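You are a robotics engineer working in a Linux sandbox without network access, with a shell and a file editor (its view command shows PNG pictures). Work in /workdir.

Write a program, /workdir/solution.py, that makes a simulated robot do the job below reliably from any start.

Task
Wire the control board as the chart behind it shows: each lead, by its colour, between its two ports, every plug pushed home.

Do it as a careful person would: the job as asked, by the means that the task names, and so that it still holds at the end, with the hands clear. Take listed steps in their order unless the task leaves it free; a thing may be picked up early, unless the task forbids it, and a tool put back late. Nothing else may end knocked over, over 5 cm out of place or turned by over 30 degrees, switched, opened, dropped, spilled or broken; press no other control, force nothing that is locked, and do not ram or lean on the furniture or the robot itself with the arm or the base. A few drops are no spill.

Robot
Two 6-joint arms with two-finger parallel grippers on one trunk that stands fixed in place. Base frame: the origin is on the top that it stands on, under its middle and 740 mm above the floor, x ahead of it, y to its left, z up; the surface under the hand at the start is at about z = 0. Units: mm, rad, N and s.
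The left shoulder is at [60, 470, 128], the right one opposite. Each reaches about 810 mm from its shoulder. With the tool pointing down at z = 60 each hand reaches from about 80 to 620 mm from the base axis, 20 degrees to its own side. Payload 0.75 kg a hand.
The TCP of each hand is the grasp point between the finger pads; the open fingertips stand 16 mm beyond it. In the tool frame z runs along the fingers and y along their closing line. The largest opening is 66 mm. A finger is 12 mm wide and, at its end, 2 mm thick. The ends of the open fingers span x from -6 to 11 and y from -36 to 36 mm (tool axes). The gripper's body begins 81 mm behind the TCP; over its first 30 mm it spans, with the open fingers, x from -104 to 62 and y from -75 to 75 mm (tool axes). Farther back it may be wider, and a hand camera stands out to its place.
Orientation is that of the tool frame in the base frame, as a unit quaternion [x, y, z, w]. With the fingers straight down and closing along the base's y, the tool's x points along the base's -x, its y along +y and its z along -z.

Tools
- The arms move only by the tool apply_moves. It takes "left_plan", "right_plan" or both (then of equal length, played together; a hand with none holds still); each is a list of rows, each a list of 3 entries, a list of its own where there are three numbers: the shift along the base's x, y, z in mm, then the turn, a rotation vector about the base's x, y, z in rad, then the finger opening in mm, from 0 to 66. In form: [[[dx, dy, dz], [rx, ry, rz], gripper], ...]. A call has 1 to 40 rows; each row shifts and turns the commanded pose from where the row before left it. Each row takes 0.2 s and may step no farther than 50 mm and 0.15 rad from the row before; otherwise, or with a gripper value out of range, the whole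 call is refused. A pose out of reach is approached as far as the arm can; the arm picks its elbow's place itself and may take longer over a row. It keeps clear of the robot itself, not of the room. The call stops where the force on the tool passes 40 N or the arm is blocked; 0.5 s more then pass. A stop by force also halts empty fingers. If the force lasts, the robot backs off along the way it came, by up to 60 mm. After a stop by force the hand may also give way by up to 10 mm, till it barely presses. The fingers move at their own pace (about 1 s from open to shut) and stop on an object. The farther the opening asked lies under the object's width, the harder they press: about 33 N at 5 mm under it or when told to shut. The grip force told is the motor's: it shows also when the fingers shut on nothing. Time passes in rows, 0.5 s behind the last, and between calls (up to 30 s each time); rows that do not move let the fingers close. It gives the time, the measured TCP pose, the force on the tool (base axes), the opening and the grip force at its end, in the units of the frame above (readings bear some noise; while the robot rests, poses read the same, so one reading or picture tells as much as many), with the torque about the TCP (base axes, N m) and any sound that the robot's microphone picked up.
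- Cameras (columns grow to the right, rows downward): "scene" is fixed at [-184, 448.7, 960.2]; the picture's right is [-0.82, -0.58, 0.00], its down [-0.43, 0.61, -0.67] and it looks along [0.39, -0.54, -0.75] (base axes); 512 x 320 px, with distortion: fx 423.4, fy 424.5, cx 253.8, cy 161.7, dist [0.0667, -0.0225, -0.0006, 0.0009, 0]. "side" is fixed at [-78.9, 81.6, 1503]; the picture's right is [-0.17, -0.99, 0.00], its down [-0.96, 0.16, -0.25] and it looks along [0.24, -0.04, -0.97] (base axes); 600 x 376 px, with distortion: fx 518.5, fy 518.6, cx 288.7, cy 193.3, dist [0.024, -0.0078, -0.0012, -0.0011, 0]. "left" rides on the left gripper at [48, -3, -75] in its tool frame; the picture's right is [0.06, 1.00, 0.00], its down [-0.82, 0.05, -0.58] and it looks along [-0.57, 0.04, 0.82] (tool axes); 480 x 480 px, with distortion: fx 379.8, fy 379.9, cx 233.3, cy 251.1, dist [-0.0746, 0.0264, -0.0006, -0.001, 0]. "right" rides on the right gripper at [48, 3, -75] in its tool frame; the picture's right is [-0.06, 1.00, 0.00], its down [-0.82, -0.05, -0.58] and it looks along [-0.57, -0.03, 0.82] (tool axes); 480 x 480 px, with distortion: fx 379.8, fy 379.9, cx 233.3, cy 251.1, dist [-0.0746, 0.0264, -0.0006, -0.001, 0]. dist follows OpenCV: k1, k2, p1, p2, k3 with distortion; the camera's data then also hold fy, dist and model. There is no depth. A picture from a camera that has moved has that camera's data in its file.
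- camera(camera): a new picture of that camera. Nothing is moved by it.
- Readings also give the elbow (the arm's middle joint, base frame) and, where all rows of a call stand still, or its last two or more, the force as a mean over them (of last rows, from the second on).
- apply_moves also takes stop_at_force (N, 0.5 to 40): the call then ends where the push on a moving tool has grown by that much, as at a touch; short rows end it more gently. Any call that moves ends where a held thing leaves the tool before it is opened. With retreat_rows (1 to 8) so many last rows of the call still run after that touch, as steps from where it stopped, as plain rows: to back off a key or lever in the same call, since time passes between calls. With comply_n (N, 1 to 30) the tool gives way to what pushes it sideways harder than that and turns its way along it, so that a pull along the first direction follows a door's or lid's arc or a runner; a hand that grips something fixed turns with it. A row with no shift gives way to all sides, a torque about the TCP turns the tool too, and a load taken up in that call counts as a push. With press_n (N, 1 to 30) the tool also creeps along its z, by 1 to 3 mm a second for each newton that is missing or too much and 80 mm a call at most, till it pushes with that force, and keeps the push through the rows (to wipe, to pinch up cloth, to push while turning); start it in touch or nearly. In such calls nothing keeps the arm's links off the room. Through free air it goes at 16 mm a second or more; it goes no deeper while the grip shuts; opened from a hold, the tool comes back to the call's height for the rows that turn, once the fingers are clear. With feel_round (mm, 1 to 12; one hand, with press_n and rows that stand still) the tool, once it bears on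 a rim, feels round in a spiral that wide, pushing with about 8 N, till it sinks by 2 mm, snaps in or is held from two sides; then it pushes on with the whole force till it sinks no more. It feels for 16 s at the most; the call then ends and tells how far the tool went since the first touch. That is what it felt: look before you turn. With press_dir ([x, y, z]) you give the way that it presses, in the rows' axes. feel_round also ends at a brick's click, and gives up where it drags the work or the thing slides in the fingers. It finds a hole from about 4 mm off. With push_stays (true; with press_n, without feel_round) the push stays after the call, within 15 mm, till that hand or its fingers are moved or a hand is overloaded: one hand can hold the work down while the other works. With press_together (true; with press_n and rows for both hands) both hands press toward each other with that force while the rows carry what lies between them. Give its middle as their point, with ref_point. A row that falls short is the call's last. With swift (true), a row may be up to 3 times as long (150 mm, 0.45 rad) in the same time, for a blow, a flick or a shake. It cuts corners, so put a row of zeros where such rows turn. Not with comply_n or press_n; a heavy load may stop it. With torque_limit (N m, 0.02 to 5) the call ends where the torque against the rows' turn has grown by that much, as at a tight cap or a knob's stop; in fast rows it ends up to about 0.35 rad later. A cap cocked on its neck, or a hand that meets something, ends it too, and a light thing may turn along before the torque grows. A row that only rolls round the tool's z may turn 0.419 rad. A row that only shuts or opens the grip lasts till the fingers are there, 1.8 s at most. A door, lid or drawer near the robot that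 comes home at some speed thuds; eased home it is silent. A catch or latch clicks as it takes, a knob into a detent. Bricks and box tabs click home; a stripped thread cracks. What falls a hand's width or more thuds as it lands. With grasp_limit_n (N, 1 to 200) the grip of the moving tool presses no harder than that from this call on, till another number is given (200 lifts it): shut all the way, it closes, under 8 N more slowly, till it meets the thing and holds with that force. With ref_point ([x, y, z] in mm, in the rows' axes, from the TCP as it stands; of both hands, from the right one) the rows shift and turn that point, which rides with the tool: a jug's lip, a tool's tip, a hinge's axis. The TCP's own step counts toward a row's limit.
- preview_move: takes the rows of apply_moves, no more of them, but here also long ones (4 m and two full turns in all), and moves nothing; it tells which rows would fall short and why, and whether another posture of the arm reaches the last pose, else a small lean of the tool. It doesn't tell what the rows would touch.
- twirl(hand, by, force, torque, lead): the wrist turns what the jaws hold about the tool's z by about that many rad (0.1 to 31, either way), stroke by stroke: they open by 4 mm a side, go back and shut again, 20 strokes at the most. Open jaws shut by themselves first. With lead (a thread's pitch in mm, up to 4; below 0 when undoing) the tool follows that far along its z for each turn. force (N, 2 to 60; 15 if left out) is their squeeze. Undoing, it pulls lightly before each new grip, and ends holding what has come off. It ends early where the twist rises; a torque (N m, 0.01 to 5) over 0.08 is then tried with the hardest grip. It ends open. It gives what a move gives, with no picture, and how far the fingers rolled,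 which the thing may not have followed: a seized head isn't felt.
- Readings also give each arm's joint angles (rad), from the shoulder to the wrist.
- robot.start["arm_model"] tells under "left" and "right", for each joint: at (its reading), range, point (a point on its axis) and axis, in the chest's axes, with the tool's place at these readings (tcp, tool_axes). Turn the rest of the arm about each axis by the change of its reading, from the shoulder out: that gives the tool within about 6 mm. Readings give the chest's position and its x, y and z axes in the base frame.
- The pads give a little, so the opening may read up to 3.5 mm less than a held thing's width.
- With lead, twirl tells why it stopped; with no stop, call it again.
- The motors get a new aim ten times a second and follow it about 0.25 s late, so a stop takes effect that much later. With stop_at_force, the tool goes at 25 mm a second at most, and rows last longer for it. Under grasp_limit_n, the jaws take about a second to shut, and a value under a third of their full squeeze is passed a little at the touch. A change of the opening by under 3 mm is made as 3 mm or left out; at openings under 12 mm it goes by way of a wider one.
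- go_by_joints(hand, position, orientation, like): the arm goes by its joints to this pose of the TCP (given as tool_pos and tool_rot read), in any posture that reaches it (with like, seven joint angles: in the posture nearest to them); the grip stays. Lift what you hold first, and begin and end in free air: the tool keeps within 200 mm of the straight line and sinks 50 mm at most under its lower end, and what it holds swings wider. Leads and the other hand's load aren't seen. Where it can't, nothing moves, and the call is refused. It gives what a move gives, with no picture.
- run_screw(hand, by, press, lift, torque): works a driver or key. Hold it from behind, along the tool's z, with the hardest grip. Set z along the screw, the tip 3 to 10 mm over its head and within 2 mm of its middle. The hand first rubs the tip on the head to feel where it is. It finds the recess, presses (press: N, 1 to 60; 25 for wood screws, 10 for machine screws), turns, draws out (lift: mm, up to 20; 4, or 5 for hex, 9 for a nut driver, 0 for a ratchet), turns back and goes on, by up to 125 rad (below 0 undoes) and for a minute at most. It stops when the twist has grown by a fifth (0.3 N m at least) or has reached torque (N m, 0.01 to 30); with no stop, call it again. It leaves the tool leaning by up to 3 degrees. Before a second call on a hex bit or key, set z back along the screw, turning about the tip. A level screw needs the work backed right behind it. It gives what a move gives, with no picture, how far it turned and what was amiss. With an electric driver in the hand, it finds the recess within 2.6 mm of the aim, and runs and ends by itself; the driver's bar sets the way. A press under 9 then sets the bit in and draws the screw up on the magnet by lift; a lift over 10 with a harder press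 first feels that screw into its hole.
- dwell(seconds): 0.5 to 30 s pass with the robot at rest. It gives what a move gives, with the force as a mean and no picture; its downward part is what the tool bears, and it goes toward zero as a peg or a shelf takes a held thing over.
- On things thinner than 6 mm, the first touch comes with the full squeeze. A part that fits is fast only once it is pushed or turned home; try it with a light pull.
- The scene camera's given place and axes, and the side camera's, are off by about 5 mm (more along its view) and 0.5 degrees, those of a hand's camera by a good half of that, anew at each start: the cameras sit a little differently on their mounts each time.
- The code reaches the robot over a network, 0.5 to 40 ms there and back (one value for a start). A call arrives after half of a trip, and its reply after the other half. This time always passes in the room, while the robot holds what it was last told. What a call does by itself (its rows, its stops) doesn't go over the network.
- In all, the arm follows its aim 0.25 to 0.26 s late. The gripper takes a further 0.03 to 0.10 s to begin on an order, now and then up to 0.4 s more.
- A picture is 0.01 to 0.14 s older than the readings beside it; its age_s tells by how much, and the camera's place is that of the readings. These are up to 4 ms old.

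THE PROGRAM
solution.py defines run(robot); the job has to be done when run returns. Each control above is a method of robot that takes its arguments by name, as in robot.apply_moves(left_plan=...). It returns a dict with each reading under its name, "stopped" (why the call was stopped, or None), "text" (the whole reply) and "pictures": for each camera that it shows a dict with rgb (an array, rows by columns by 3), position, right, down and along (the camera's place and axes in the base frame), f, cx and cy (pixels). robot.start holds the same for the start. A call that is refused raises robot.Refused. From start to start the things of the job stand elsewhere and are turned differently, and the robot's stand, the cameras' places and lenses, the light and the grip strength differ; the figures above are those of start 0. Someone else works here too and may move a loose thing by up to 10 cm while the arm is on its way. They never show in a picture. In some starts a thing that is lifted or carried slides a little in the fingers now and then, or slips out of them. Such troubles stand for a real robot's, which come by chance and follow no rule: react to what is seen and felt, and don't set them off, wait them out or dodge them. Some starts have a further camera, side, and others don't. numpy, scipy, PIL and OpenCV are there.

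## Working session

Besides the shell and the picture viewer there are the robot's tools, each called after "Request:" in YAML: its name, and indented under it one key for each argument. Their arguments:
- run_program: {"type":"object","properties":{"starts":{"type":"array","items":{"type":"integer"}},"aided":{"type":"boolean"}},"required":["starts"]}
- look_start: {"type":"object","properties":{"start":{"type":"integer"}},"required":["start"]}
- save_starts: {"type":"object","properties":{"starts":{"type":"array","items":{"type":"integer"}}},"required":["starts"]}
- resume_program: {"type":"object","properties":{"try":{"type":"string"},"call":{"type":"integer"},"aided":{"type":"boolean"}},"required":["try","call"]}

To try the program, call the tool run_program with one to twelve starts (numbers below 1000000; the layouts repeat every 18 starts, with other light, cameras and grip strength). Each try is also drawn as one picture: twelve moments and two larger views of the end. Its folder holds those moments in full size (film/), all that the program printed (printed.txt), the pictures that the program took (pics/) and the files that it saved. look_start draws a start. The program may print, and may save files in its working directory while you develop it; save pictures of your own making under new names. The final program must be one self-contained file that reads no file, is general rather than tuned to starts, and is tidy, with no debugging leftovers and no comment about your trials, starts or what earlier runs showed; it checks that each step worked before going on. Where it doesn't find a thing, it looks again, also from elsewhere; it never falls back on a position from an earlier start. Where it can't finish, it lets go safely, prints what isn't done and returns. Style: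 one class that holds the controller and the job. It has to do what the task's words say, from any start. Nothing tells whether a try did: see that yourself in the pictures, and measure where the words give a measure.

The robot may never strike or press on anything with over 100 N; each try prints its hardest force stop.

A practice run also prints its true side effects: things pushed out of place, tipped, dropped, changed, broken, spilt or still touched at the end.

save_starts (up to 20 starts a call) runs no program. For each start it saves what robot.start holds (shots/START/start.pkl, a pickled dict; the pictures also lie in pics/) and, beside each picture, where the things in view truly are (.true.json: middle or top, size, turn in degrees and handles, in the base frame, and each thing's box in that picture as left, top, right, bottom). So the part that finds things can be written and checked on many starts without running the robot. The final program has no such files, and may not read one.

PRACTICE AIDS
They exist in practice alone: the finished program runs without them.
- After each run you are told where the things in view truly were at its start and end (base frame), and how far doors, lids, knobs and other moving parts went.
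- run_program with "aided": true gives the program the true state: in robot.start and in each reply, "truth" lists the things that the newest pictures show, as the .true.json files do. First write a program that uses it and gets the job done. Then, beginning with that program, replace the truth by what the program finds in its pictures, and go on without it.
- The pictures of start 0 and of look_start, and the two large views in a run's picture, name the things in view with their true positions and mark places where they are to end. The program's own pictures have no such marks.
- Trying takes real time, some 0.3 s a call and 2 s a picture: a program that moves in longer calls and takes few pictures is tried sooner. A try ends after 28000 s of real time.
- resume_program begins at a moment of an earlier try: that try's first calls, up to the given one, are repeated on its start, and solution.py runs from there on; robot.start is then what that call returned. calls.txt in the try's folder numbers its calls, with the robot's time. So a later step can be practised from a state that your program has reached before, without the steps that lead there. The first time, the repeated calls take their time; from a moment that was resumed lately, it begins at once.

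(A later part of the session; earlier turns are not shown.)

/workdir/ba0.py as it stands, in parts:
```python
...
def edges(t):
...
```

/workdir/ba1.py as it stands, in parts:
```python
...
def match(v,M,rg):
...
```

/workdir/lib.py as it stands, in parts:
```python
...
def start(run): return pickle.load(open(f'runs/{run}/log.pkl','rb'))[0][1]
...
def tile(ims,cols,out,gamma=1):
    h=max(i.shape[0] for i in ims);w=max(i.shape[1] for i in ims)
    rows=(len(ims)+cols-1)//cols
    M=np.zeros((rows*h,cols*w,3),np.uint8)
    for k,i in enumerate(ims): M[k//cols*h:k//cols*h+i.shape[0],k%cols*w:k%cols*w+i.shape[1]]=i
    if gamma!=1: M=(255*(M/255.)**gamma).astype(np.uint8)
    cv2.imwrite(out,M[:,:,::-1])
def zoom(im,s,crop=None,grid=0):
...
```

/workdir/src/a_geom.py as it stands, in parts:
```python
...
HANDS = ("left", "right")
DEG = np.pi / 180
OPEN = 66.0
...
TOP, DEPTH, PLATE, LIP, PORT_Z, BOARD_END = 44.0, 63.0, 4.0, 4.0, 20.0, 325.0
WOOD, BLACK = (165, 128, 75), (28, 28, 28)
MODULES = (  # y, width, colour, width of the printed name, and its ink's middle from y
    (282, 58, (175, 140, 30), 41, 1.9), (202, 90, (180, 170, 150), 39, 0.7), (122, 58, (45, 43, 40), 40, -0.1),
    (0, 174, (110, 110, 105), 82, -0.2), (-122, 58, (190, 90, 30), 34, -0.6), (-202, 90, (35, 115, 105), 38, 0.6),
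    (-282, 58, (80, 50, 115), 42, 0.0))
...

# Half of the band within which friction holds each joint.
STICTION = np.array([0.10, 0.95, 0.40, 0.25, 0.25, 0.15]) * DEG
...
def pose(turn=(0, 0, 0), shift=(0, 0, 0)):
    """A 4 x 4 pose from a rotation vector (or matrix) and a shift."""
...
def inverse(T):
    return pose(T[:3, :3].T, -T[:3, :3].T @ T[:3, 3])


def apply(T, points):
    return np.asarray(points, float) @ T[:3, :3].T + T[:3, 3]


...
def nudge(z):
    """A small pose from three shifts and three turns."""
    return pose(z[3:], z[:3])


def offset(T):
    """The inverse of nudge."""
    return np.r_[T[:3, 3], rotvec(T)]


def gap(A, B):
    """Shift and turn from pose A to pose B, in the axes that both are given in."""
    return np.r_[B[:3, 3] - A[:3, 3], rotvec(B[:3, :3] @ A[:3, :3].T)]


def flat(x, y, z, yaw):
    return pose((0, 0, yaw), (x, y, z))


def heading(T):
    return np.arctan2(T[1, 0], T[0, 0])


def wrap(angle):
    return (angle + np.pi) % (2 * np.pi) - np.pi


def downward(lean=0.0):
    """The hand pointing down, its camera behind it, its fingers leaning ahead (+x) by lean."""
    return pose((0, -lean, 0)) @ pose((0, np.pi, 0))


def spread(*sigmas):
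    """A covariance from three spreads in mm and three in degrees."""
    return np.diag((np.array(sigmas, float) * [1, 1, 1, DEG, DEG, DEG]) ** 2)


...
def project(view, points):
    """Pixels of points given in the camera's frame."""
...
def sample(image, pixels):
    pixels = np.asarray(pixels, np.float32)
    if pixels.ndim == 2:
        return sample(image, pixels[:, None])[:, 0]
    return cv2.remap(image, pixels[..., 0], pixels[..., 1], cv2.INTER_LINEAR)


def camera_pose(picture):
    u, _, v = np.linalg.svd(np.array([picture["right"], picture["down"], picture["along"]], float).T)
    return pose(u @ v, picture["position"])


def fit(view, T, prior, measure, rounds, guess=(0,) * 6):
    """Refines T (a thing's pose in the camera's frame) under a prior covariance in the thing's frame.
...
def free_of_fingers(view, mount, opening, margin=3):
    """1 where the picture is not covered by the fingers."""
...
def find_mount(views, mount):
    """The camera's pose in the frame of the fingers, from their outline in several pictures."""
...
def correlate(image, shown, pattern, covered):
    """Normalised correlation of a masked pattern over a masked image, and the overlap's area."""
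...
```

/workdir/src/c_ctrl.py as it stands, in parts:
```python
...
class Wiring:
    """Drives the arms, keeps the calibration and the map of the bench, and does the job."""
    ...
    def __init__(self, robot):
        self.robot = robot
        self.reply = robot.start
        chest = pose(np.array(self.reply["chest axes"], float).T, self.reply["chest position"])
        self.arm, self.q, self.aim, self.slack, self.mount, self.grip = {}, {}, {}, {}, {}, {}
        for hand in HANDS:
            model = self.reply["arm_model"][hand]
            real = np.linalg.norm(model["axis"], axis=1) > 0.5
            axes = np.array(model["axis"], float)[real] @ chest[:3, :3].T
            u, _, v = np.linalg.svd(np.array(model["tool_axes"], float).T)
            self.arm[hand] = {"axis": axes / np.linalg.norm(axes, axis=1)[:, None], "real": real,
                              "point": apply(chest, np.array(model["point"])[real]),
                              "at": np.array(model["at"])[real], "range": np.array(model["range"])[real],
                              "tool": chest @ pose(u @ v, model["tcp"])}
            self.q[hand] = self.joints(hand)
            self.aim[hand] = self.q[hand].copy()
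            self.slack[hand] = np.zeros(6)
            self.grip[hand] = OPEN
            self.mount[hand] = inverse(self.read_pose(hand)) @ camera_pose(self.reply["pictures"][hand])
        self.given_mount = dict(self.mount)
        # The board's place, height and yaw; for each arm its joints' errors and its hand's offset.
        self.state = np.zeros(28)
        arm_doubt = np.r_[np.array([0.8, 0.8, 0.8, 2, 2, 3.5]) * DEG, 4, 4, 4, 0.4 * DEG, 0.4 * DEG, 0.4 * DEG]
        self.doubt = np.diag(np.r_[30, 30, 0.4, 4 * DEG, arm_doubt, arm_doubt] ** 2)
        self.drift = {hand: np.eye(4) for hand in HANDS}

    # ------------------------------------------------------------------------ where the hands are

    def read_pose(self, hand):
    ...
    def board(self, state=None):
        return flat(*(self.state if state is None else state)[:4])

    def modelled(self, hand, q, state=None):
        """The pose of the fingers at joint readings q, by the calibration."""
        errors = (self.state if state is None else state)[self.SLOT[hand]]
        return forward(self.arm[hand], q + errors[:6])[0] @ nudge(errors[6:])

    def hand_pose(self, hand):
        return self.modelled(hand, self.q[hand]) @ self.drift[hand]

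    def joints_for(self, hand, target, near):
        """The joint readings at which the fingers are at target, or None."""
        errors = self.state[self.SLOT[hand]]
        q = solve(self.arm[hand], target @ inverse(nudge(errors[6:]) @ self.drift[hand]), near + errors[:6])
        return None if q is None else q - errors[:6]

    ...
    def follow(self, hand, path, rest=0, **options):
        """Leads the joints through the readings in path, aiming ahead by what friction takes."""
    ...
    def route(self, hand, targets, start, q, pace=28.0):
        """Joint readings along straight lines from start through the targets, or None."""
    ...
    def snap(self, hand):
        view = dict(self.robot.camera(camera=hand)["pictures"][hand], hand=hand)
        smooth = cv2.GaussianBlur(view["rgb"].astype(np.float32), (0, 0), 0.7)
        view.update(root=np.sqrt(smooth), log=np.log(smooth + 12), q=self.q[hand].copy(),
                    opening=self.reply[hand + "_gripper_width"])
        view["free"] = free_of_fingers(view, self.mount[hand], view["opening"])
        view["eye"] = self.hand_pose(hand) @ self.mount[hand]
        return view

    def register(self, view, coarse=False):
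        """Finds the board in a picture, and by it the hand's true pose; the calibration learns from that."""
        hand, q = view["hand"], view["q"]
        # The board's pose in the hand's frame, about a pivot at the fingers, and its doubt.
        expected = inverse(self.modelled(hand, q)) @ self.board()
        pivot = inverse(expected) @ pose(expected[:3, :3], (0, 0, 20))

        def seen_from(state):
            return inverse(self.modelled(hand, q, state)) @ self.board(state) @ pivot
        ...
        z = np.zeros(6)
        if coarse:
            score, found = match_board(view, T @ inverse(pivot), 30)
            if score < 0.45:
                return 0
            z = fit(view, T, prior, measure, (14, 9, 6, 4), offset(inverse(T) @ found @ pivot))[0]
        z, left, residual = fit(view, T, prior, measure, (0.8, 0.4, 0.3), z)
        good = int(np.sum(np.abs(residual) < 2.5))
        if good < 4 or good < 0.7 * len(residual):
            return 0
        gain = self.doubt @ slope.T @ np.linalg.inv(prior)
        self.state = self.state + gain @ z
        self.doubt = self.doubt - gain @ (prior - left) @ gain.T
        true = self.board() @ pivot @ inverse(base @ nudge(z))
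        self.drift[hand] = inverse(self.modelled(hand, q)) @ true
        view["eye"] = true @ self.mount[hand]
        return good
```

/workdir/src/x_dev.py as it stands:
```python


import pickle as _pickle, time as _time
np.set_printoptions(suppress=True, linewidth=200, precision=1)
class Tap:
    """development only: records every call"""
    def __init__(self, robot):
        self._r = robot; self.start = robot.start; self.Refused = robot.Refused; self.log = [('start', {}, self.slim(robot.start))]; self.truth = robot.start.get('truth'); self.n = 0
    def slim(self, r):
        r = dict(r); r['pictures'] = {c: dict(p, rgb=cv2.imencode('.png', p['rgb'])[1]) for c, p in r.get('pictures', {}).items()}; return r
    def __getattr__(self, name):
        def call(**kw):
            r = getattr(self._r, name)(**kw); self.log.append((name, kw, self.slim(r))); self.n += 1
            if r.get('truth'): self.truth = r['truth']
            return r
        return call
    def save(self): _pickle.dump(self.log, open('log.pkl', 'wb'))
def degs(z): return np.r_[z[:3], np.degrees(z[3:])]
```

View /workdir/v/a.png

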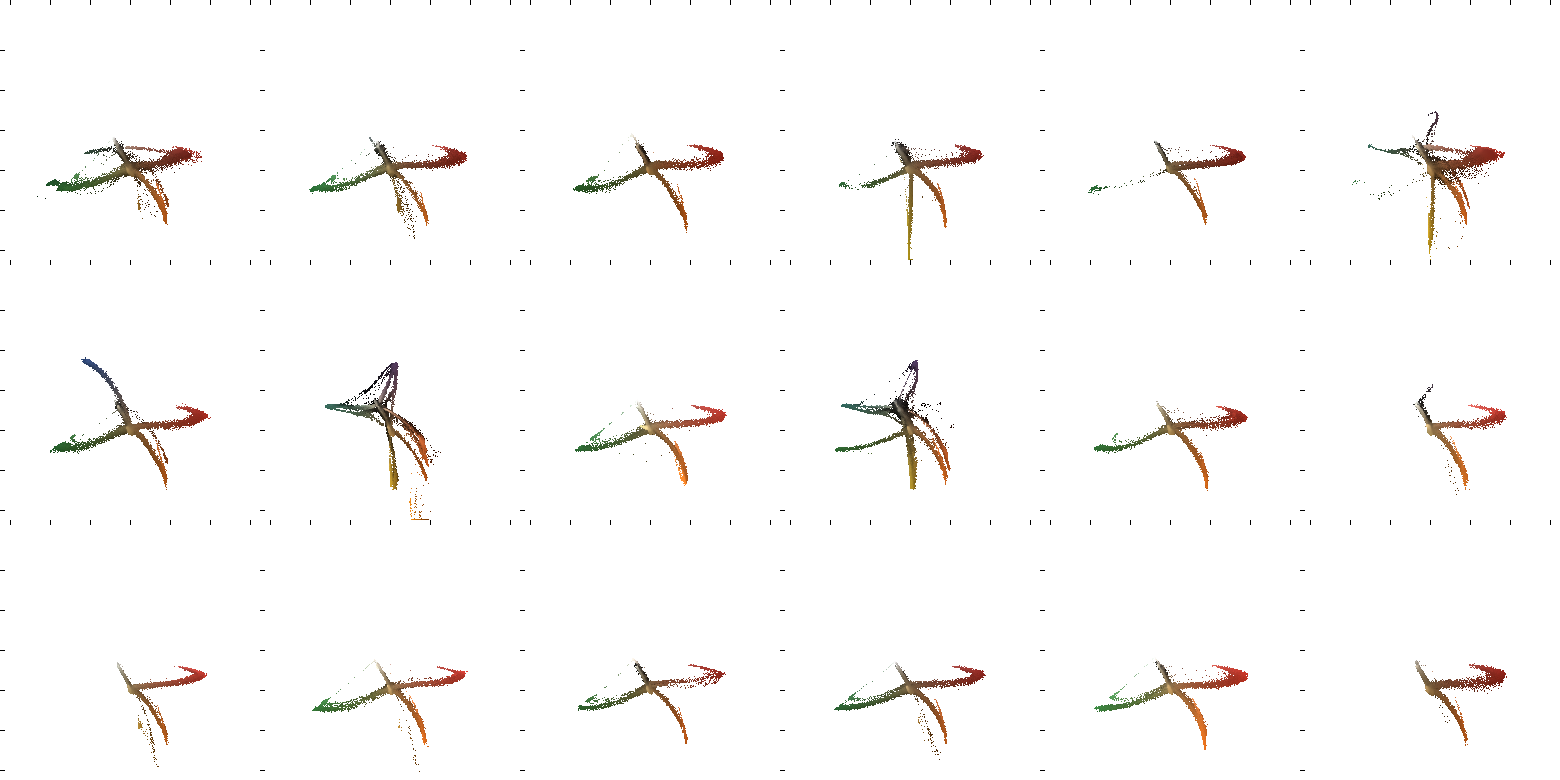

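```bash
cd /workdir; cat > src/b_plug.py <<'E'


# ---------------------------------------------------------------------------- leads and plugs

# Each lead's kind of plug, and its hue against the wood (logarithms of red and of blue over green).
LEADS = {"red": ("round", (0.95, 0.15)), "orange": ("round", (0.45, -0.75)), "white": ("flat", (-0.16, 0.36)),
         "blue": ("square", (-0.65, 0.95)), "yellow": ("square", (0.0, -1.2)), "green": ("square", (-1.0, -0.25))}
# A plug's frame lies in its body's front face, x toward the nose. Sizes are along, across, up.
SHAPES = {"square": {"body": (28.0, 16.0, 13.0), "nose": (11.0, 11.7, 8.0)},
          "flat": {"body": (26.0, 16.0, 12.0), "nose": (9.0, 12.0, 4.5)},
          "round": {"body": (26.0, 13.0, 13.0), "nose": (10.0, 5.5, 5.5)}}
BOOT = 12.0


def solid(back, front, width, height, bevel, turned):
    """Points on a box, or a turned part, with rounded edges."""
    k = np.arange(400) + 0.5
    x = 1 - k / 200
    ways = np.c_[x, np.sqrt(1 - x * x) * np.cos(k * 2.39996), np.sqrt(1 - x * x) * np.sin(k * 2.39996)]
    core = np.sign(ways)
    if turned:
        core[:, 1:] = ways[:, 1:] / np.linalg.norm(ways[:, 1:], axis=1)[:, None]
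    return core * (np.array([front - back, width, height]) / 2 - bevel) + bevel * ways + [(front + back) / 2, 0, 0]


def plug_parts(kind):
    (length, width, height), nose = SHAPES[kind]["body"], SHAPES[kind]["nose"]
    turned = kind == "round"
    boot = solid(-length - BOOT, -length, 8.6, 8.6, 0.3, True)
    boot[boot[:, 0] < -length - BOOT / 2, 1:] *= 0.72
    return (solid(-length, 0, width, height, 1.5, turned), boot,
            solid(-2, nose[0], nose[1], nose[2], 1.5 if turned else 0.2, turned))


PARTS = {kind: plug_parts(kind) for kind in SHAPES}


def find_wood(rgb):
    """The logarithm of the bench's colour in a picture."""
    colours = np.log(rgb[::4, ::4].reshape(-1, 3) + 4.0)
    red, blue = colours[:, 0] - colours[:, 1], colours[:, 2] - colours[:, 1]
    wooden = (np.abs(red - 0.22) < 0.2) & (np.abs(blue + 0.46) < 0.22) & (colours[:, 1] > 4.0)
    return np.median(colours[wooden], 0) if wooden.sum() > 100 else np.log(WOOD)


def likeness(tone, colour):
    """0 on wood and on other colours, 1 on a lead of this colour; tone is the log picture less the wood's."""
    hue, wanted = tone[..., [0, 2]] - tone[..., 1:2], np.array(LEADS[colour][1], np.float32)
    size = np.linalg.norm(wanted)
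    along = hue @ wanted / size
    aside = np.abs(hue @ np.array([-wanted[1], wanted[0]])) / size
    like = np.clip(along / size * 1.5 - 0.15, 0, 1) * np.clip(2 - aside / (0.03 + 0.2 * np.abs(along)), 0, 1)
    if colour == "white":
        return like * np.clip((tone[..., 1] + 0.75) * 4, 0, 1) * np.clip((0.75 - along) * 6, 0, 1)
    return like * np.clip((tone.max(-1) + 1.9) * 3, 0, 1)


def outline(view, T, kind, pitch=4.0):
    """Points on a plug's outline in the picture: place on the plug, pixel, outward direction, part."""
    hulls, rows = [], []
    for points in PARTS[kind]:
        pixels = project(view, apply(T, points)).astype(np.float32)
        order = cv2.convexHull(pixels, returnPoints=False)[:, 0]
        hulls.append((points[order], pixels[order]))
    from_behind = inverse(T)[0, 3] < 0
    for part, (points, pixels) in enumerate(hulls):
        points, closed = np.vstack([points, points[:1]]), np.vstack([pixels, pixels[:1]])
        steps = np.diff(closed, axis=0)
        run = np.r_[0, np.cumsum(np.linalg.norm(steps, axis=1))]
        for at in np.arange(0.01, run[-1], pitch):
            k = np.searchsorted(run, at) - 1
            share = (at - run[k]) / (run[k + 1] - run[k])
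            point, pixel = points[k] + share * (points[k + 1] - points[k]), closed[k] + share * steps[k]
            covers = ((1,) if from_behind else (1, 2), (0,), (0,))[part]
            if any(cv2.pointPolygonTest(hulls[c][1], (float(pixel[0]), float(pixel[1])), True) > -2 for c in covers):
                continue
            if part == 1 and point[0] < PARTS[kind][1][:, 0].min() + 1:
                continue
            outward = np.array([steps[k, 1], -steps[k, 0]]) / (run[k + 1] - run[k])
            rows.append(np.r_[point, pixel, outward * np.sign(outward @ (pixel - pixels.mean(0))), part])
    return np.array(rows).reshape(-1, 8)


def find_outline(view, T, colour, reach):
    """Looks across a plug's outline for the end of its colour; rows as fit() takes them."""
    rows = outline(view, T, LEADS[colour][0])
    if len(rows) == 0:
        return rows
    points, outward, nose = rows[:, :3], rows[:, 5:7], rows[:, 7] == 2
    pixels = project(view, apply(T, points))
    ticks = np.arange(-reach - 4, reach + 4.1, 0.5)
    line = pixels[:, None] + outward[:, None] * ticks[None, :, None]
    tone, root = sample(view["tone"], line), sample(view["root"], line)
    like = np.where(nose[:, None], likeness(tone + 0.4, "white"), likeness(tone, colour))
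    free = sample(view["free"], line) > 0.99
    fall = (like[:, :-8] - like[:, 8:]) * (free[:, :-8] & free[:, 8:])
    slope = np.linalg.norm(root[:, 6:-2] - root[:, 2:-6], axis=-1)
    best = (fall * slope)[:, 4:-4].argmax(1) + 4
    each = np.arange(len(rows))
    around = best[:, None] + np.arange(-3, 4)
    weight = slope[each[:, None], around]
    weight = np.maximum(weight - 0.6 * weight.max(1, keepdims=True), 0) + 1e-6
    place = np.sum(weight * ticks[around + 4], 1) / weight.sum(1)
    good = (fall[each, best] > 0.4) & (np.abs(place) < reach)
    sigma = (0.7 + reach / 4) * np.where(rows[:, 7] == 0, 1, 1.6)
    return np.c_[points, pixels + outward * place[:, None], outward, sigma, rows[:, 7]][good]
E
cat > lib2.py <<'E'
import pickle,cv2,numpy as np,sys
from lib import tile,zoom
np.set_printoptions(suppress=True,linewidth=220,precision=2)
G={}
exec(''.join(open('/workdir/src/'+f).read() for f in ('a_geom.py','b_plug.py','c_ctrl.py')),G); globals().update(G)
def degs(z): return np.r_[z[:3], np.degrees(z[3:])]
def load(run):
    L=pickle.load(open(f'/workdir/runs/{run}/log.pkl','rb')); return L
def dec(p): return dict(p,rgb=cv2.imdecode(p['rgb'],1))
def viewat(L,i):
    name,kw,r=L[i]; h=kw['camera']; v=dec(r['pictures'][h]); v['hand']=h
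    j=i
    while h+'_gripper_width' not in L[j][2]: j-=1
    v['rd']=L[j][2]; v['opening']=v['rd'][h+'_gripper_width']; v['truth']=r.get('truth')
    g=cv2.GaussianBlur(v['rgb'].astype(np.float32),(0,0),.7); v['root']=np.sqrt(g); v['log']=np.log(g+12); v['tone']=(np.log(g+4)-find_wood(v['rgb'])).astype(np.float32)
    return v
def mount0(st,h): return inverse(pose(Rotation.from_quat(st[h+'_tool_rot']).as_matrix(),st[h+'_tool_pos']))@camera_pose(st['pictures'][h])
def overlay(v,T,col,s=4,found=None,half=90):
    o=outline(v,T,LEADS[col][0],2.0); c=np.clip(o[:,3:5].mean(0).astype(int),half,480-half); x0,y0=c-half
    im=zoom(v['rgb'],s,(x0,y0,x0+2*half,y0+2*half))
    for p in o[:,3:5]: cv2.circle(im,tuple(np.int32((p-[x0,y0]+.5)*s)),1,(0,255,255),-1)
    if found is not None:
        for p in found[:,3:5]: cv2.circle(im,tuple(np.int32((p-[x0,y0]+.5)*s)),2,(255,0,255),1)
    return im
E
cat > t_plug.py <<'E'
from lib2 import *
L=load('005_start0'); st=L[0][2]
print([i for i,e in enumerate(L) if e[0]=='camera'])
M=find_mount([viewat(L,i) for i in (3,6,8,10) if L[i][0]=='camera'],mount0(st,'right'))
Gp=pose(shift=(-20,0,-5.5))@downward(20*DEG)@pose(shift=(-11.5,0,-15.6))
ims=[]
for i,col,up,dx in ((17,'orange',20,3),(22,'orange',0,3),(26,'orange',0,3),(71,'yellow',20,-6),(74,'yellow',0,-6),(79,'yellow',0,-6)):
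    v=viewat(L,i); v['free']=free_of_fingers(v,M,v['opening'],1)
    T=inverse(M)@inverse(Gp)@pose(shift=(dx,0,-up))
    z,S,r=fit(v,T,spread(6,6,4,2,3,6),lambda T,reach:find_outline(v,T,col,reach),(20,10,5,3,3)); T=T@nudge(z)
    print(i,degs(z),degs(np.sqrt(np.diag(S))),len(r),np.std(r))
    ims.append(overlay(v,T,col,3,find_outline(v,T,col,3)))
tile(ims,3,'v/a.png')
E
python3 t_plug.py
```

```text
[3, 5, 7, 9, 11, 15, 19, 21, 23, 28, 32, 36, 40, 42, 44, 46, 48, 50, 52, 55, 57, 59, 63, 66, 68, 70, 75, 79, 83, 87, 89, 91, 93, 95, 97, 99, 101, 103, 105, 107, 109, 111, 113, 115, 118, 120]Traceback (most recent call last):
  File "/workdir/t_plug.py", line 8, in <module>
    v=viewat(L,i); v['free']=free_of_fingers(v,M,v['opening'],1)
  File "/workdir/lib2.py", line 11, in viewat
    name,kw,r=L[i]; h=kw['camera']; v=dec(r['pictures'][h]); v['hand']=h
                      ~~^^^^^^^^^^
KeyError: 'camera'
```

View /workdir/v/a.png

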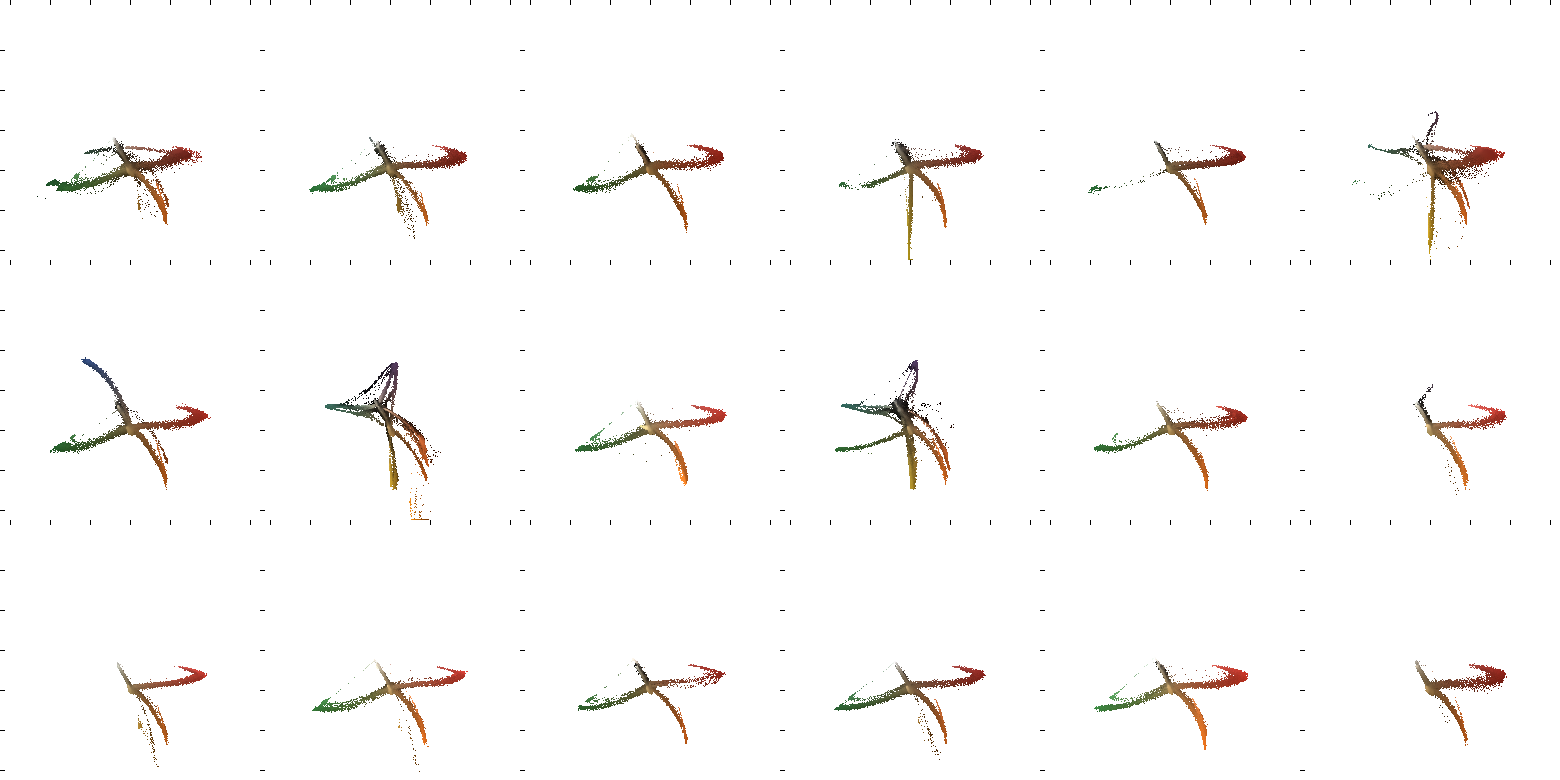

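```bash
cd /workdir; sed -i "s/(3,6,8,10)/(3,5,7,9)/; s/((17,'orange',20,3),(22,'orange',0,3),(26,'orange',0,3),(71,'yellow',20,-6),(74,'yellow',0,-6),(79,'yellow',0,-6))/((15,'orange',20,3),(19,'orange',0,3),(23,'orange',0,3),(63,'yellow',20,-6),(66,'yellow',0,-6),(70,'yellow',0,-6))/" t_plug.py; python3 t_plug.py
```

```text
[3, 5, 7, 9, 11, 15, 19, 21, 23, 28, 32, 36, 40, 42, 44, 46, 48, 50, 52, 55, 57, 59, 63, 66, 68, 70, 75, 79, 83, 87, 89, 91, 93, 95, 97, 99, 101, 103, 105, 107, 109, 111, 113, 115, 118, 120]
15 [ 3.92 -1.1  -4.67 -0.23 -1.55  0.88] [0.79 0.14 0.75 1.99 1.78 0.42] 67 0.6310850320305191
19 [ 4.33 -2.16 -4.67 -0.28 -2.05  0.24] [0.7  0.13 0.53 1.99 1.44 0.38] 68 0.651229831714229
23 [ 2.8   0.73 -3.87 -0.05  0.19  1.19] [1.25 0.2  0.91 2.   1.88 0.45] 36 0.7841909453834673
63 [-1.27  2.43 -3.17 -0.37 -2.15  0.48] [0.3  0.13 0.37 0.98 1.18 0.3 ] 108 0.3189023477937397
66 [-1.28  3.76 -2.29  0.19 -2.14  0.64] [0.26 0.11 0.24 0.82 0.81 0.26] 114 0.34521703941216014
70 [ 0.04 -0.18 -2.91 -0.28 -2.72 -0.72] [0.32 0.14 0.29 0.88 0.93 0.31] 85 0.4955462649216468
```

View /workdir/v/a.png

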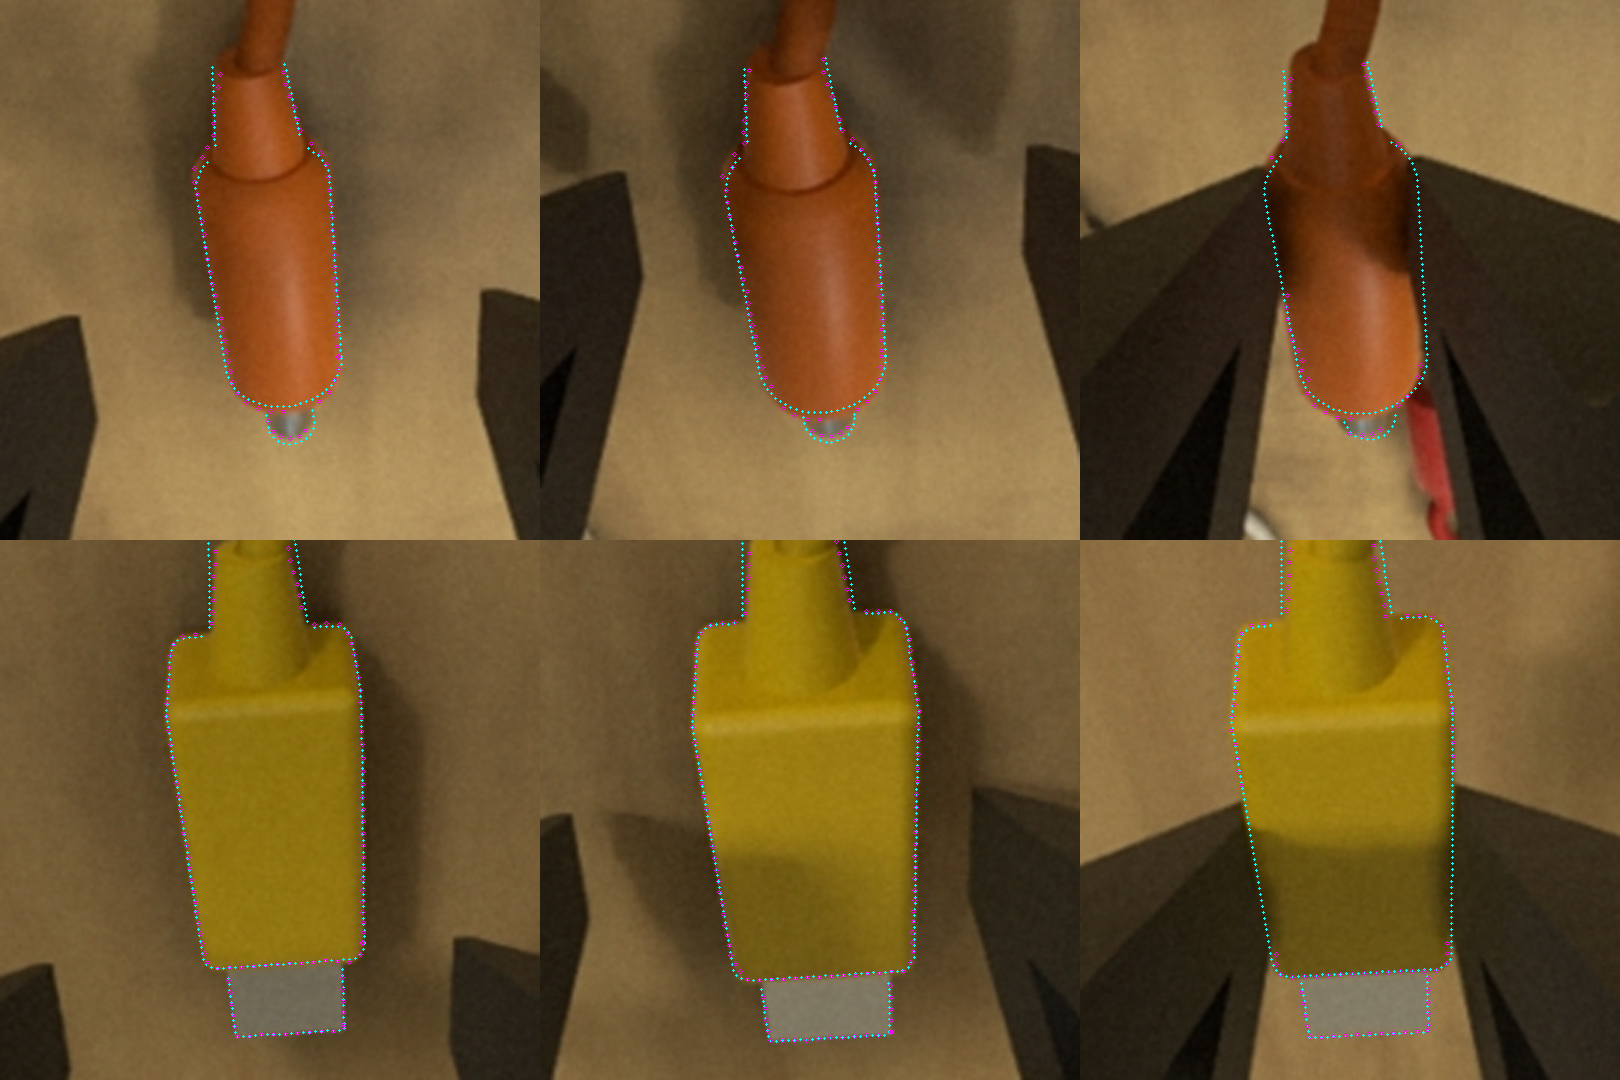

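```bash
cd /workdir; cat >> src/a_geom.py <<'E'


def overhead(view, xs, ys, z):
    """Pixels of a level grid, whether the picture shows them, and how far the eye is off each point's plumb line."""
    points = np.stack([*np.meshgrid(xs, ys, indexing="ij"), np.full((len(xs), len(ys)), z)], -1)
    seen = apply(inverse(view["eye"]), points)
    pixels = project(view, seen)
    shown = (sample(view["free"], pixels) > 0.99) & (seen[..., 2] > 30)
    return pixels, shown, np.linalg.norm(points[..., :2] - view["eye"][:2, 3], axis=-1) / (view["eye"][2, 3] - z)


def spot_board(view):
    """The board's place and yaw from its modules' colours, and the score of that match."""
    cell, reach = 5.0, 70
    xs, ys = (view["eye"][k, 3] + cell * np.arange(-150, 151) for k in (0, 1))
    pixels, shown, slant = overhead(view, xs, ys, TOP)
    picture, shown = sample(cv2.blur(view["root"], (3, 3)), pixels), shown & (slant < 1.3)
    u, v = np.meshgrid(*[cell * np.arange(-reach, reach + 1)] * 2, indexing="ij")
    best = (-1.0, None)
    for yaw in np.arange(-30, 31, 3) * DEG:
        x, y = u * np.cos(yaw) + v * np.sin(yaw), v * np.cos(yaw) - u * np.sin(yaw)
        pattern = np.zeros((*x.shape, 3)) + WOOD
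        for middle, width, colour, _, _ in MODULES:
            pattern[(np.abs(y - middle) < width / 2 + 3) & (x > -20) & (x < DEPTH)] = colour
        score, area = correlate(picture, shown, np.sqrt(pattern), (x > -45) & (x < DEPTH + 20) & (np.abs(y) < BOARD_END + 20))
        score *= np.minimum(area / 1100, 1)
        i, j = np.unravel_index(score.argmax(), score.shape)
        if score[i, j] > best[0]:
            best = (score[i, j], np.array([xs[i + reach], ys[j + reach], 0.0, yaw]))
    return best
E
cat > t_spot.py <<'E'
from lib2 import *
import time
for s in range(18):
    st=pickle.load(open(f'shots/{s}/start.pkl','rb')); out=[]
    for h in HANDS:
        v=dict(st['pictures'][h]); v['root']=np.sqrt(v['rgb'].astype(np.float32)); v['eye']=camera_pose(v); v['free']=free_of_fingers(v,mount0(st,h),66,12)
        t=time.time(); sc,b=spot_board(v); out.append(f'{h} {np.array(st[h+"_tool_pos"]).round()} {sc:.2f} {b[:2].round()} {np.degrees(b[3]):.0f} {time.time()-t:.1f}s')
    print(s,*out)
print(st['arm_model']['right']['range'])
E
python3 t_spot.py
```

```text
0 left [396. 471. 300.] 0.44 [615. 322.] -24 1.1s right [ 321. -379.  304.] 0.62 [ 588. -661.] -12 1.0s
1 left [276. 222. 310.] 0.60 [363.  18.] -9 1.0s right [290. -25. 233.] 0.52 [397.   4.] -3 1.0s
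2 left [333. 121. 233.] 0.68 [388. -33.] -9 1.1s right [ 318. -158.  235.] 0.58 [420. -45.] 3 1.0s
3 left [352.  40. 234.] 0.63 [ 410. -124.] -6 1.5s right [ 281. -216.  315.] 0.61 [ 419. -127.] -3 1.2s
4 left [324. 145. 234.] 0.64 [392. -28.] -9 1.3s right [ 330. -129.  234.] 0.57 [403. -35.] 6 1.4s
5 left [395. 470. 204.] 0.45 [648. 327.] 24 1.1s right [ 297. -295.  338.] 0.58 [ 405. -142.] -3 1.1s
6 left [289.  28. 232.] 0.64 [ 402. -140.] -9 1.1s right [ 348. -320.  235.] 0.65 [ 406. -133.] 6 0.9s
7 left [337. 110. 234.] 0.68 [356. -38.] -6 1.2s right [ 361. -212.  235.] 0.61 [359. -34.] 3 1.1s
8 left [324. 143. 234.] 0.65 [387. -24.] -9 1.1s right [ 327. -135.  234.] 0.57 [441. -31.] -9 1.1s
9 left [379. 258. 234.] 0.49 [372.  20.] -3 1.0s right [ 336. -112.  262.] 0.58 [384.   7.] -3 1.1s
10 left [337. 110. 233.] 0.67 [409. -34.] -9 1.1s right [ 327. -136.  234.] 0.56 [410. -42.] 6 1.1s
11 left [303. 185. 273.] 0.65 [392.  21.] -3 1.0s right [ 335. -114.  233.] 0.60 [439.  24.] -9 0.9s
12 left [309. 173. 234.] 0.65 [428. -36.] 0 1.0s right [ 338. -104.  233.] 0.55 [422. -36.] -3 1.0s
13 left [314. 165. 234.] 0.62 [402. -34.] -6 1.1s right [ 337. -108.  233.] 0.54 [424. -40.] -3 1.0s
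14 left [337. 111. 234.] 0.66 [384. -48.] -9 1.1s right [ 330. -129.  262.] 0.56 [418. -60.] 3 1.1s
15 left [325. 142. 256.] 0.64 [413. -41.] -3 1.1s right [ 323. -145.  234.] 0.60 [446. -27.] -9 1.0s
16 left [290.  10. 232.] 0.65 [ 397. -149.] -6 1.0s right [ 332. -256.  269.] 0.61 [ 419. -132.] 6 1.1s
17 left [327. 136. 234.] 0.61 [415. -47.] 3 1.0s right [ 319. -154.  234.] 0.54 [437. -56.] 3 1.1s
[[-3.05433, 3.05433], [-1.81514, 1.22173], [0.0, 0.0], [0.03491, 3.10669], [-3.05433, 3.05433], [-1.8326, 2.19911], [-3.05433, 3.05433]]
```

```bash
cd /workdir; python3 - <<'E'
s=open('src/a_geom.py').read()
a=s.index('def spot_board(view):')
s=s[:a]+'''def spot_board(view):
    """The likeliest places and yaws of the board, from its modules' colours."""
    cell, reach = 5.0, 70
    xs, ys = (view["eye"][k, 3] + cell * np.arange(-150, 151) for k in (0, 1))
    pixels, shown, slant = overhead(view, xs, ys, TOP)
    picture, shown = sample(cv2.blur(view["root"], (5, 5)), pixels), shown & (slant < 1.1)
    u, v = np.meshgrid(*[cell * np.arange(-reach, reach + 1)] * 2, indexing="ij")
    found, places = [], []
    for yaw in np.arange(-28, 29, 4) * DEG:
        x, y = u * np.cos(yaw) + v * np.sin(yaw), v * np.cos(yaw) - u * np.sin(yaw)
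        pattern = np.zeros((*x.shape, 3)) + WOOD
        for middle, width, colour, _, _ in MODULES:
            pattern[(np.abs(y - middle) < width / 2 + 3) & (x > -20) & (x < DEPTH)] = colour
        covered = (x > -45) & (x < DEPTH + 20) & (np.abs(y) < BOARD_END + 20)
        score, area = correlate(picture, shown, np.sqrt(pattern), covered)
        score *= np.minimum(area / 1100, 1)
        for _ in range(2):
            i, j = np.unravel_index(score.argmax(), score.shape)
            found.append((score[i, j], xs[i + reach], ys[j + reach], 0.0, yaw))
            score[max(i - 12, 0):i + 12, max(j - 12, 0):j + 12] = 0
    for score, *place in sorted(found, reverse=True):
        if score > 0.4 and all(np.hypot(place[0] - other[0], place[1] - other[1]) > 60 for other in places):
            places.append(np.array(place))
    return places[:3]
'''
open('src/a_geom.py','w').write(s)
s=open('src/c_ctrl.py').read()
s=s.replace("np.r_[30, 30, 0.4, 4 * DEG,","np.r_[40, 40, 0.4, 8 * DEG,")
s=s.replace('''                    opening=self.reply[hand + "_gripper_width"])
''','''                    tone=(np.log(smooth + 4) - find_wood(view["rgb"])).astype(np.float32),
                    opening=self.reply[hand + "_gripper_width"])
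''')
s=s.replace("def register(self, view, coarse=False):","def register(self, view, coarse=False, least=4):").replace("if good < 4 or","if good < least or")
open('src/c_ctrl.py','w').write(s)
E
cat > src/d_look.py <<'E'

    # ------------------------------------------------------------------------ travelling

    def reaches(self, hand, target):
        """Joint readings for a pose, if the arm is neither stretched nor locked there."""
        shoulder = self.arm[hand]["point"][0]
        waist = np.arctan2(target[1, 3] - shoulder[1], target[0, 3] - shoulder[0])
        q = self.joints_for(hand, target, np.array([waist, 0.2, 1.5, 0.0, 1.3, wrap(waist - heading(target) + np.pi)]))
        return q if q is not None and q[2] > 0.45 and q[4] > 0.5 and abs(q[5]) < 2.9 else None

    def travel(self, hand, target, height=130.0, rest=1):
        """Goes to a pose by way of a safe height, after the other hand has made room."""
        start, goal = self.hand_pose(hand), self.reaches(hand, target)
        if goal is None:
            return False
        other = HANDS[hand == "left"]
        if abs(self.hand_pose(other)[1, 3] - target[1, 3]) < 330 and not self.parked(other):
            self.park(other)
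        rise = self.route(hand, [raised(start, height - start[2, 3])], start, self.q[hand]) if start[2, 3] < height - 5 else []
        above = raised(target, max(height - target[2, 3], 0))
        top = self.reaches(hand, above)
        if top is None:
            above, top = target, goal
        first = rise[-1] if rise else self.q[hand]
        count = int(np.ceil(np.max(np.abs(top - first) / [0.06, 0.06, 0.06, 0.1, 0.06, 0.1]))) + 1
        across = [first + (top - first) * share for share in np.arange(1, count + 1) / count]
        return self.follow(hand, (rise or []) + across + (self.route(hand, [target], above, top) or []), rest)

    def resting_pose(self, hand):
        return flat(*(self.arm[hand]["point"][0][:2] + [260, 0]), 260, 0) @ downward()

    def parked(self, hand):
        return np.linalg.norm(gap(self.hand_pose(hand), self.resting_pose(hand))[:3]) < 60

    def park(self, hand):
        self.travel(hand, self.resting_pose(hand), rest=0)

    # ------------------------------------------------------------------------ finding the board

    def viewpoint(self, hand, point, distance, yaw, lean, row=110):
        """The hand's pose from which a point shows in the middle of the given row of its picture."""
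        sight = np.array([0, (row - 250) / 380, 1])
        ahead = apply(self.mount[hand], distance * sight / np.linalg.norm(sight))
        return flat(*point, yaw) @ downward(lean) @ pose(shift=-ahead)

    def nearer_hand(self, point):
        return min(HANDS, key=lambda hand: np.linalg.norm(self.arm[hand]["point"][0][:2] - point[:2]))

    def learn_mount(self, hand, views):
        mount = find_mount(views, self.given_mount[hand])
        if mount is not None:
            self.mount[hand] = mount
            for view in views:
                view["free"] = free_of_fingers(view, mount, view["opening"])
                view["eye"] = self.modelled(hand, view["q"]) @ mount
        return mount is not None

    def find_board(self):
        """Looks from one place after the other till the board's ports and labels are made out."""
        for x, y in ((330, -150), (330, 150), (230, -200), (230, 200), (430, -300), (430, 300)):
            hand, views = self.nearer_hand(np.array([x, y])), []
            for aside, yaw in ((-40, 12), (40, -12), (0, 0)):
                if self.travel(hand, flat(x + aside / 2, y + aside, 230, yaw * DEG) @ downward(), rest=2):
                    views.append(self.snap(hand))
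            if len(views) < 3 or not self.learn_mount(hand, views):
                continue
            for view in views[::-1]:
                for place in spot_board(view):
                    self.state[:4] = place
                    if self.register(view, coarse=True, least=12):
                        return hand
        return None

    def calibrate(self, hand):
        """Learns an arm's errors from pictures of the board taken in different postures."""
        side = 1 if hand == "left" else -1
        shoulder = apply(inverse(self.board()), self.arm[hand]["point"][0])[1]
        middle = side * np.clip(side * shoulder - 280, 60, 250)
        good = 0
        for stage in (((0, 270, 0, -5), (40, 230, 25, 10), (-40, 230, -25, 5)),
                      ((30, 170, -30, 15), (-30, 170, 30, 0), (0, 135, 0, 12), (60, 260, 0, 30))):
            views = []
            for aside, distance, yaw, lean in stage:
                point = apply(self.board(), (0, middle + side * aside, PORT_Z))
                target = self.viewpoint(hand, point, distance, self.state[3] + yaw * DEG, lean * DEG, 230)
                if self.travel(hand, target, rest=2):
                    views.append(self.snap(hand))
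            if not good and (not views or not self.learn_mount(hand, views)):
                return False
            good += sum(bool(self.register(view, coarse=True, least=8)) for view in views)
            if not good:
                return False
        return good >= 3

    # ------------------------------------------------------------------------ the map of the bench

    def chart_bench(self, view):
        """Enters a picture into the map wherever it is newer, or looks down more steeply."""
        pixels, shown, slant = overhead(view, MAP_X, MAP_Y, 6.0)
        better = shown & (slant < 0.8) & (slant < self.slant)
        self.tone[better], self.slant[better] = sample(view["tone"], pixels)[better], slant[better]

    def overlook(self, point, distance=330.0):
        """Takes a picture of the bench round a point, with whichever hand gets there."""
        first = self.nearer_hand(point)
        for hand in (first, HANDS[first == "left"]):
            shoulder = self.arm[hand]["point"][0]
            outward = np.arctan2(point[1] - shoulder[1], point[0] - shoulder[0])
            for yaw, lean in ((0, -18), (outward / 2, -12), (outward, -8), (outward, 5), (outward, 20)):
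                target = self.viewpoint(hand, (*point[:2], 0), distance, yaw, lean * DEG, 150)
                if np.hypot(*target[:2, 3]) > 200 and self.reaches(hand, target) is not None:
                    self.grip[hand] = OPEN
                    if self.travel(hand, target, rest=2):
                        view = self.snap(hand)
                        self.chart_bench(view)
                        return view
        return None
E
python3 - <<'E'
s=open('/workdir/src/a_geom.py').read()
s=s.replace('''def heading(T):''','''def raised(T, height):
    return pose(shift=(0, 0, height)) @ T


def heading(T):''')
s=s.replace('''# Half of the band''','''# The map of the bench, in the base frame, one cell to the millimetre.
MAP_X, MAP_Y = np.arange(-20.0, 540.0), np.arange(-720.0, 720.0)

# Half of the band''')
open('/workdir/src/a_geom.py','w').write(s)
s=open('/workdir/src/c_ctrl.py').read()
s=s.replace('''        self.drift = {hand: np.eye(4) for hand in HANDS}
''','''        self.drift = {hand: np.eye(4) for hand in HANDS}
        self.tone = np.zeros((len(MAP_X), len(MAP_Y), 3), np.float32)
        self.slant = np.full(self.tone.shape[:2], np.inf)
''')
open('/workdir/src/c_ctrl.py','w').write(s)
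E
cat > src/e2.py <<'E'
def job(tap):
    w=Wiring(tap)
    _s=w.snap
    def snap(h):
        v=_s(h); tap.log[-1][2]['view']={'eye':v['eye'],'mount':w.mount[h],'board':w.board()}; return v
    w.snap=snap
    _r=w.register
    def reg(v,**k):
        n=_r(v,**k); print(' reg',v['hand'],n,w.state[:3],np.degrees(w.state[3]).round(1),degs(offset(w.drift[v['hand']]))); return n
    w.register=reg
    for h in HANDS: w.park(h)
    first=w.find_board(); print('found',first,w.state[:4])
    for h in (first,HANDS[first=='left']):
        print('calib',h,w.calibrate(h),np.degrees(w.state[w.SLOT[h]][:6]),degs(w.state[w.SLOT[h]][6:]),degs(offset(inverse(w.given_mount[h])@w.mount[h])))
    pts=[apply(w.board(),(x,y,0)) for k,y in enumerate(range(-375,376,150)) for x in (-90,-250)[::(-1)**k]]
    if first=='right': pts=pts[::-1]
    for p in pts: print(p,w.overlook(p) is not None)
    _pickle.dump(dict(tone=w.tone.astype(np.float16),slant=w.slant.astype(np.float16),state=w.state,mount=w.mount),open('map.pkl','wb'))
    print('t',w.reply['t'])
def run(robot):
    tap=Tap(robot)
    try: job(tap)
    finally: tap.save()
E
cat src/a_geom.py src/b_plug.py src/c_ctrl.py src/d_look.py src/x_dev.py src/e2.py > solution.py
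sed -i "s/'c_ctrl.py'))/'c_ctrl.py','d_look.py'))/" lib2.py
cat > t_reach.py <<'E'
from lib2 import *
class R: start=pickle.load(open('shots/0/start.pkl','rb'))
w=Wiring(R)
for h in HANDS:
    print(w.q[h],w.arm[h]['point'][0],w.reaches(h,w.hand_pose(h)),w.reaches(h,w.resting_pose(h)))
for yaw in (-90,0,90,135):
  for lean in (-18,0,15,30):
    print(yaw,lean,[w.reaches('right',flat(x,y,z,yaw*DEG)@downward(lean*DEG)) for x,y,z in ((400,-200,20),(150,-400,20),(350,20,20),(300,-100,250))])
E
python3 t_reach.py
```

```text
[-0.   -0.04  1.38  0.    1.81 -0.  ] [ 60.01 470.12  80.  ] [-0.   -0.04  1.38  0.    1.81 -0.  ] [ 0.   -0.32  1.8  -0.    1.67 -0.  ]
[ 0.34 -0.24  1.58 -0.    1.81  0.33] [  60.39 -469.88   80.  ] [ 0.34 -0.24  1.58 -0.    1.81  0.33] [-0.   -0.32  1.8   0.    1.67 -0.  ]
-90 -18 [array([0.55, 0.35, 1.87, 0.38, 0.8 , 1.87]), array([ 0.09, -0.69,  2.93,  0.4 ,  0.91,  1.41]), array([0.98, 0.69, 1.25, 0.22, 0.94, 2.44]), array([0.91, 0.11, 1.4 , 0.19, 1.39, 2.47])]
-90 0 [array([0.67, 0.43, 1.7 , 0.  , 1.02, 2.24]), array([ 0.66, -0.59,  2.85,  0.  ,  0.88,  2.23]), array([1.04, 0.9 , 0.82, 0.  , 1.41, 2.61]), array([1.  , 0.3 , 1.1 , 0.  , 1.75, 2.57])]
-90 15 [array([ 0.76,  0.53,  1.53, -0.2 ,  1.26,  2.41]), array([ 0.93, -0.39,  2.76, -0.18,  0.99,  2.62]), None, array([ 1.05,  0.5 ,  0.8 , -0.15,  2.06,  2.57])]
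-90 30 [array([ 0.83,  0.67,  1.36, -0.35,  1.52,  2.49]), array([ 1.08, -0.15,  2.66, -0.26,  1.13,  2.83]), None, None]
0 -18 [array([0.59, 0.59, 1.45, 0.18, 1.37, 0.53]), array([ 0.43, -0.31,  2.71,  0.15,  1.03,  0.33]), None, array([0.89, 0.45, 0.89, 0.27, 1.99, 0.97])]
0 0 [array([0.67, 0.43, 1.7 , 0.  , 1.02, 0.67]), array([ 0.66, -0.59,  2.85,  0.  ,  0.88,  0.66]), array([1.04, 0.9 , 0.82, 0.  , 1.41, 1.04]), array([1.  , 0.3 , 1.1 , 0.  , 1.75, 1.  ])]
0 15 [array([ 0.75,  0.33,  1.88, -0.26,  0.75,  0.93]), array([ 1.07, -0.77,  2.95, -0.3 ,  0.86,  1.26]), array([ 1.12,  0.8 ,  1.05, -0.25,  1.19,  1.2 ]), array([ 1.1 ,  0.2 ,  1.27, -0.23,  1.56,  1.09])]
0 30 [array([ 0.84,  0.29,  2.04, -0.75,  0.58,  1.43]), array([ 1.72, -0.72,  3.02, -0.62,  1.02,  2.09]), array([ 1.2 ,  0.75,  1.21, -0.57,  1.05,  1.46]), array([ 1.21,  0.12,  1.43, -0.49,  1.41,  1.25])]
90 -18 [array([ 0.77,  0.56,  1.5 , -0.23,  1.31, -0.71]), array([ 0.97, -0.34,  2.74, -0.21,  1.02, -0.47]), None, array([ 1.06,  0.54,  0.74, -0.18,  2.13, -0.58])]
90 0 [array([ 0.67,  0.43,  1.7 , -0.  ,  1.02, -0.9 ]), array([ 0.66, -0.59,  2.85, -0.  ,  0.88, -0.91]), array([ 1.04,  0.9 ,  0.82, -0.  ,  1.41, -0.53]), array([ 1.  ,  0.3 ,  1.1 , -0.  ,  1.75, -0.58])]
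90 15 [array([ 0.57,  0.36,  1.84,  0.3 ,  0.83, -1.19]), array([ 0.2 , -0.69,  2.92,  0.33,  0.88, -1.58]), array([ 0.99,  0.72,  1.19,  0.17,  1.01, -0.66]), array([ 0.93,  0.13,  1.35,  0.16,  1.45, -0.65])]
90 30 [array([ 0.46,  0.34,  1.96,  0.73,  0.74, -1.63]), array([-0.32, -0.56,  2.96,  0.59,  1.01, -2.28]), array([ 0.93,  0.62,  1.45,  0.48,  0.69, -0.96]), array([ 0.84,  0.  ,  1.58,  0.37,  1.17, -0.8 ])]
135 -18 [array([ 0.81,  0.44,  1.72, -0.37,  1.03, -1.34]), array([ 1.19, -0.5 ,  2.85, -0.36,  0.95, -0.94]), array([ 1.14,  1.03,  0.61, -0.3 ,  1.61, -1.21]), array([ 1.13,  0.36,  1.03, -0.31,  1.84, -1.3 ])]
135 0 [array([ 0.67,  0.43,  1.7 , -0.  ,  1.02, -1.68]), array([ 0.66, -0.59,  2.85, -0.  ,  0.88, -1.69]), array([ 1.04,  0.9 ,  0.82, -0.  ,  1.41, -1.32]), array([ 1.  ,  0.3 ,  1.1 , -0.  ,  1.75, -1.36])]
135 15 [array([ 0.55,  0.46,  1.66,  0.29,  1.1 , -1.94]), array([ 0.26, -0.48,  2.82,  0.28,  0.95, -2.28]), array([ 0.95,  0.86,  0.94,  0.27,  1.31, -1.47]), array([ 0.88,  0.26,  1.17,  0.26,  1.68, -1.45])]
135 30 [array([ 0.45,  0.53,  1.61,  0.52,  1.23, -2.14]), array([-0.  , -0.26,  2.76,  0.41,  1.07, -2.64]), array([ 0.86,  0.86,  1.01,  0.55,  1.28, -1.66]), array([ 0.77,  0.25,  1.26,  0.52,  1.63, -1.56])]
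```

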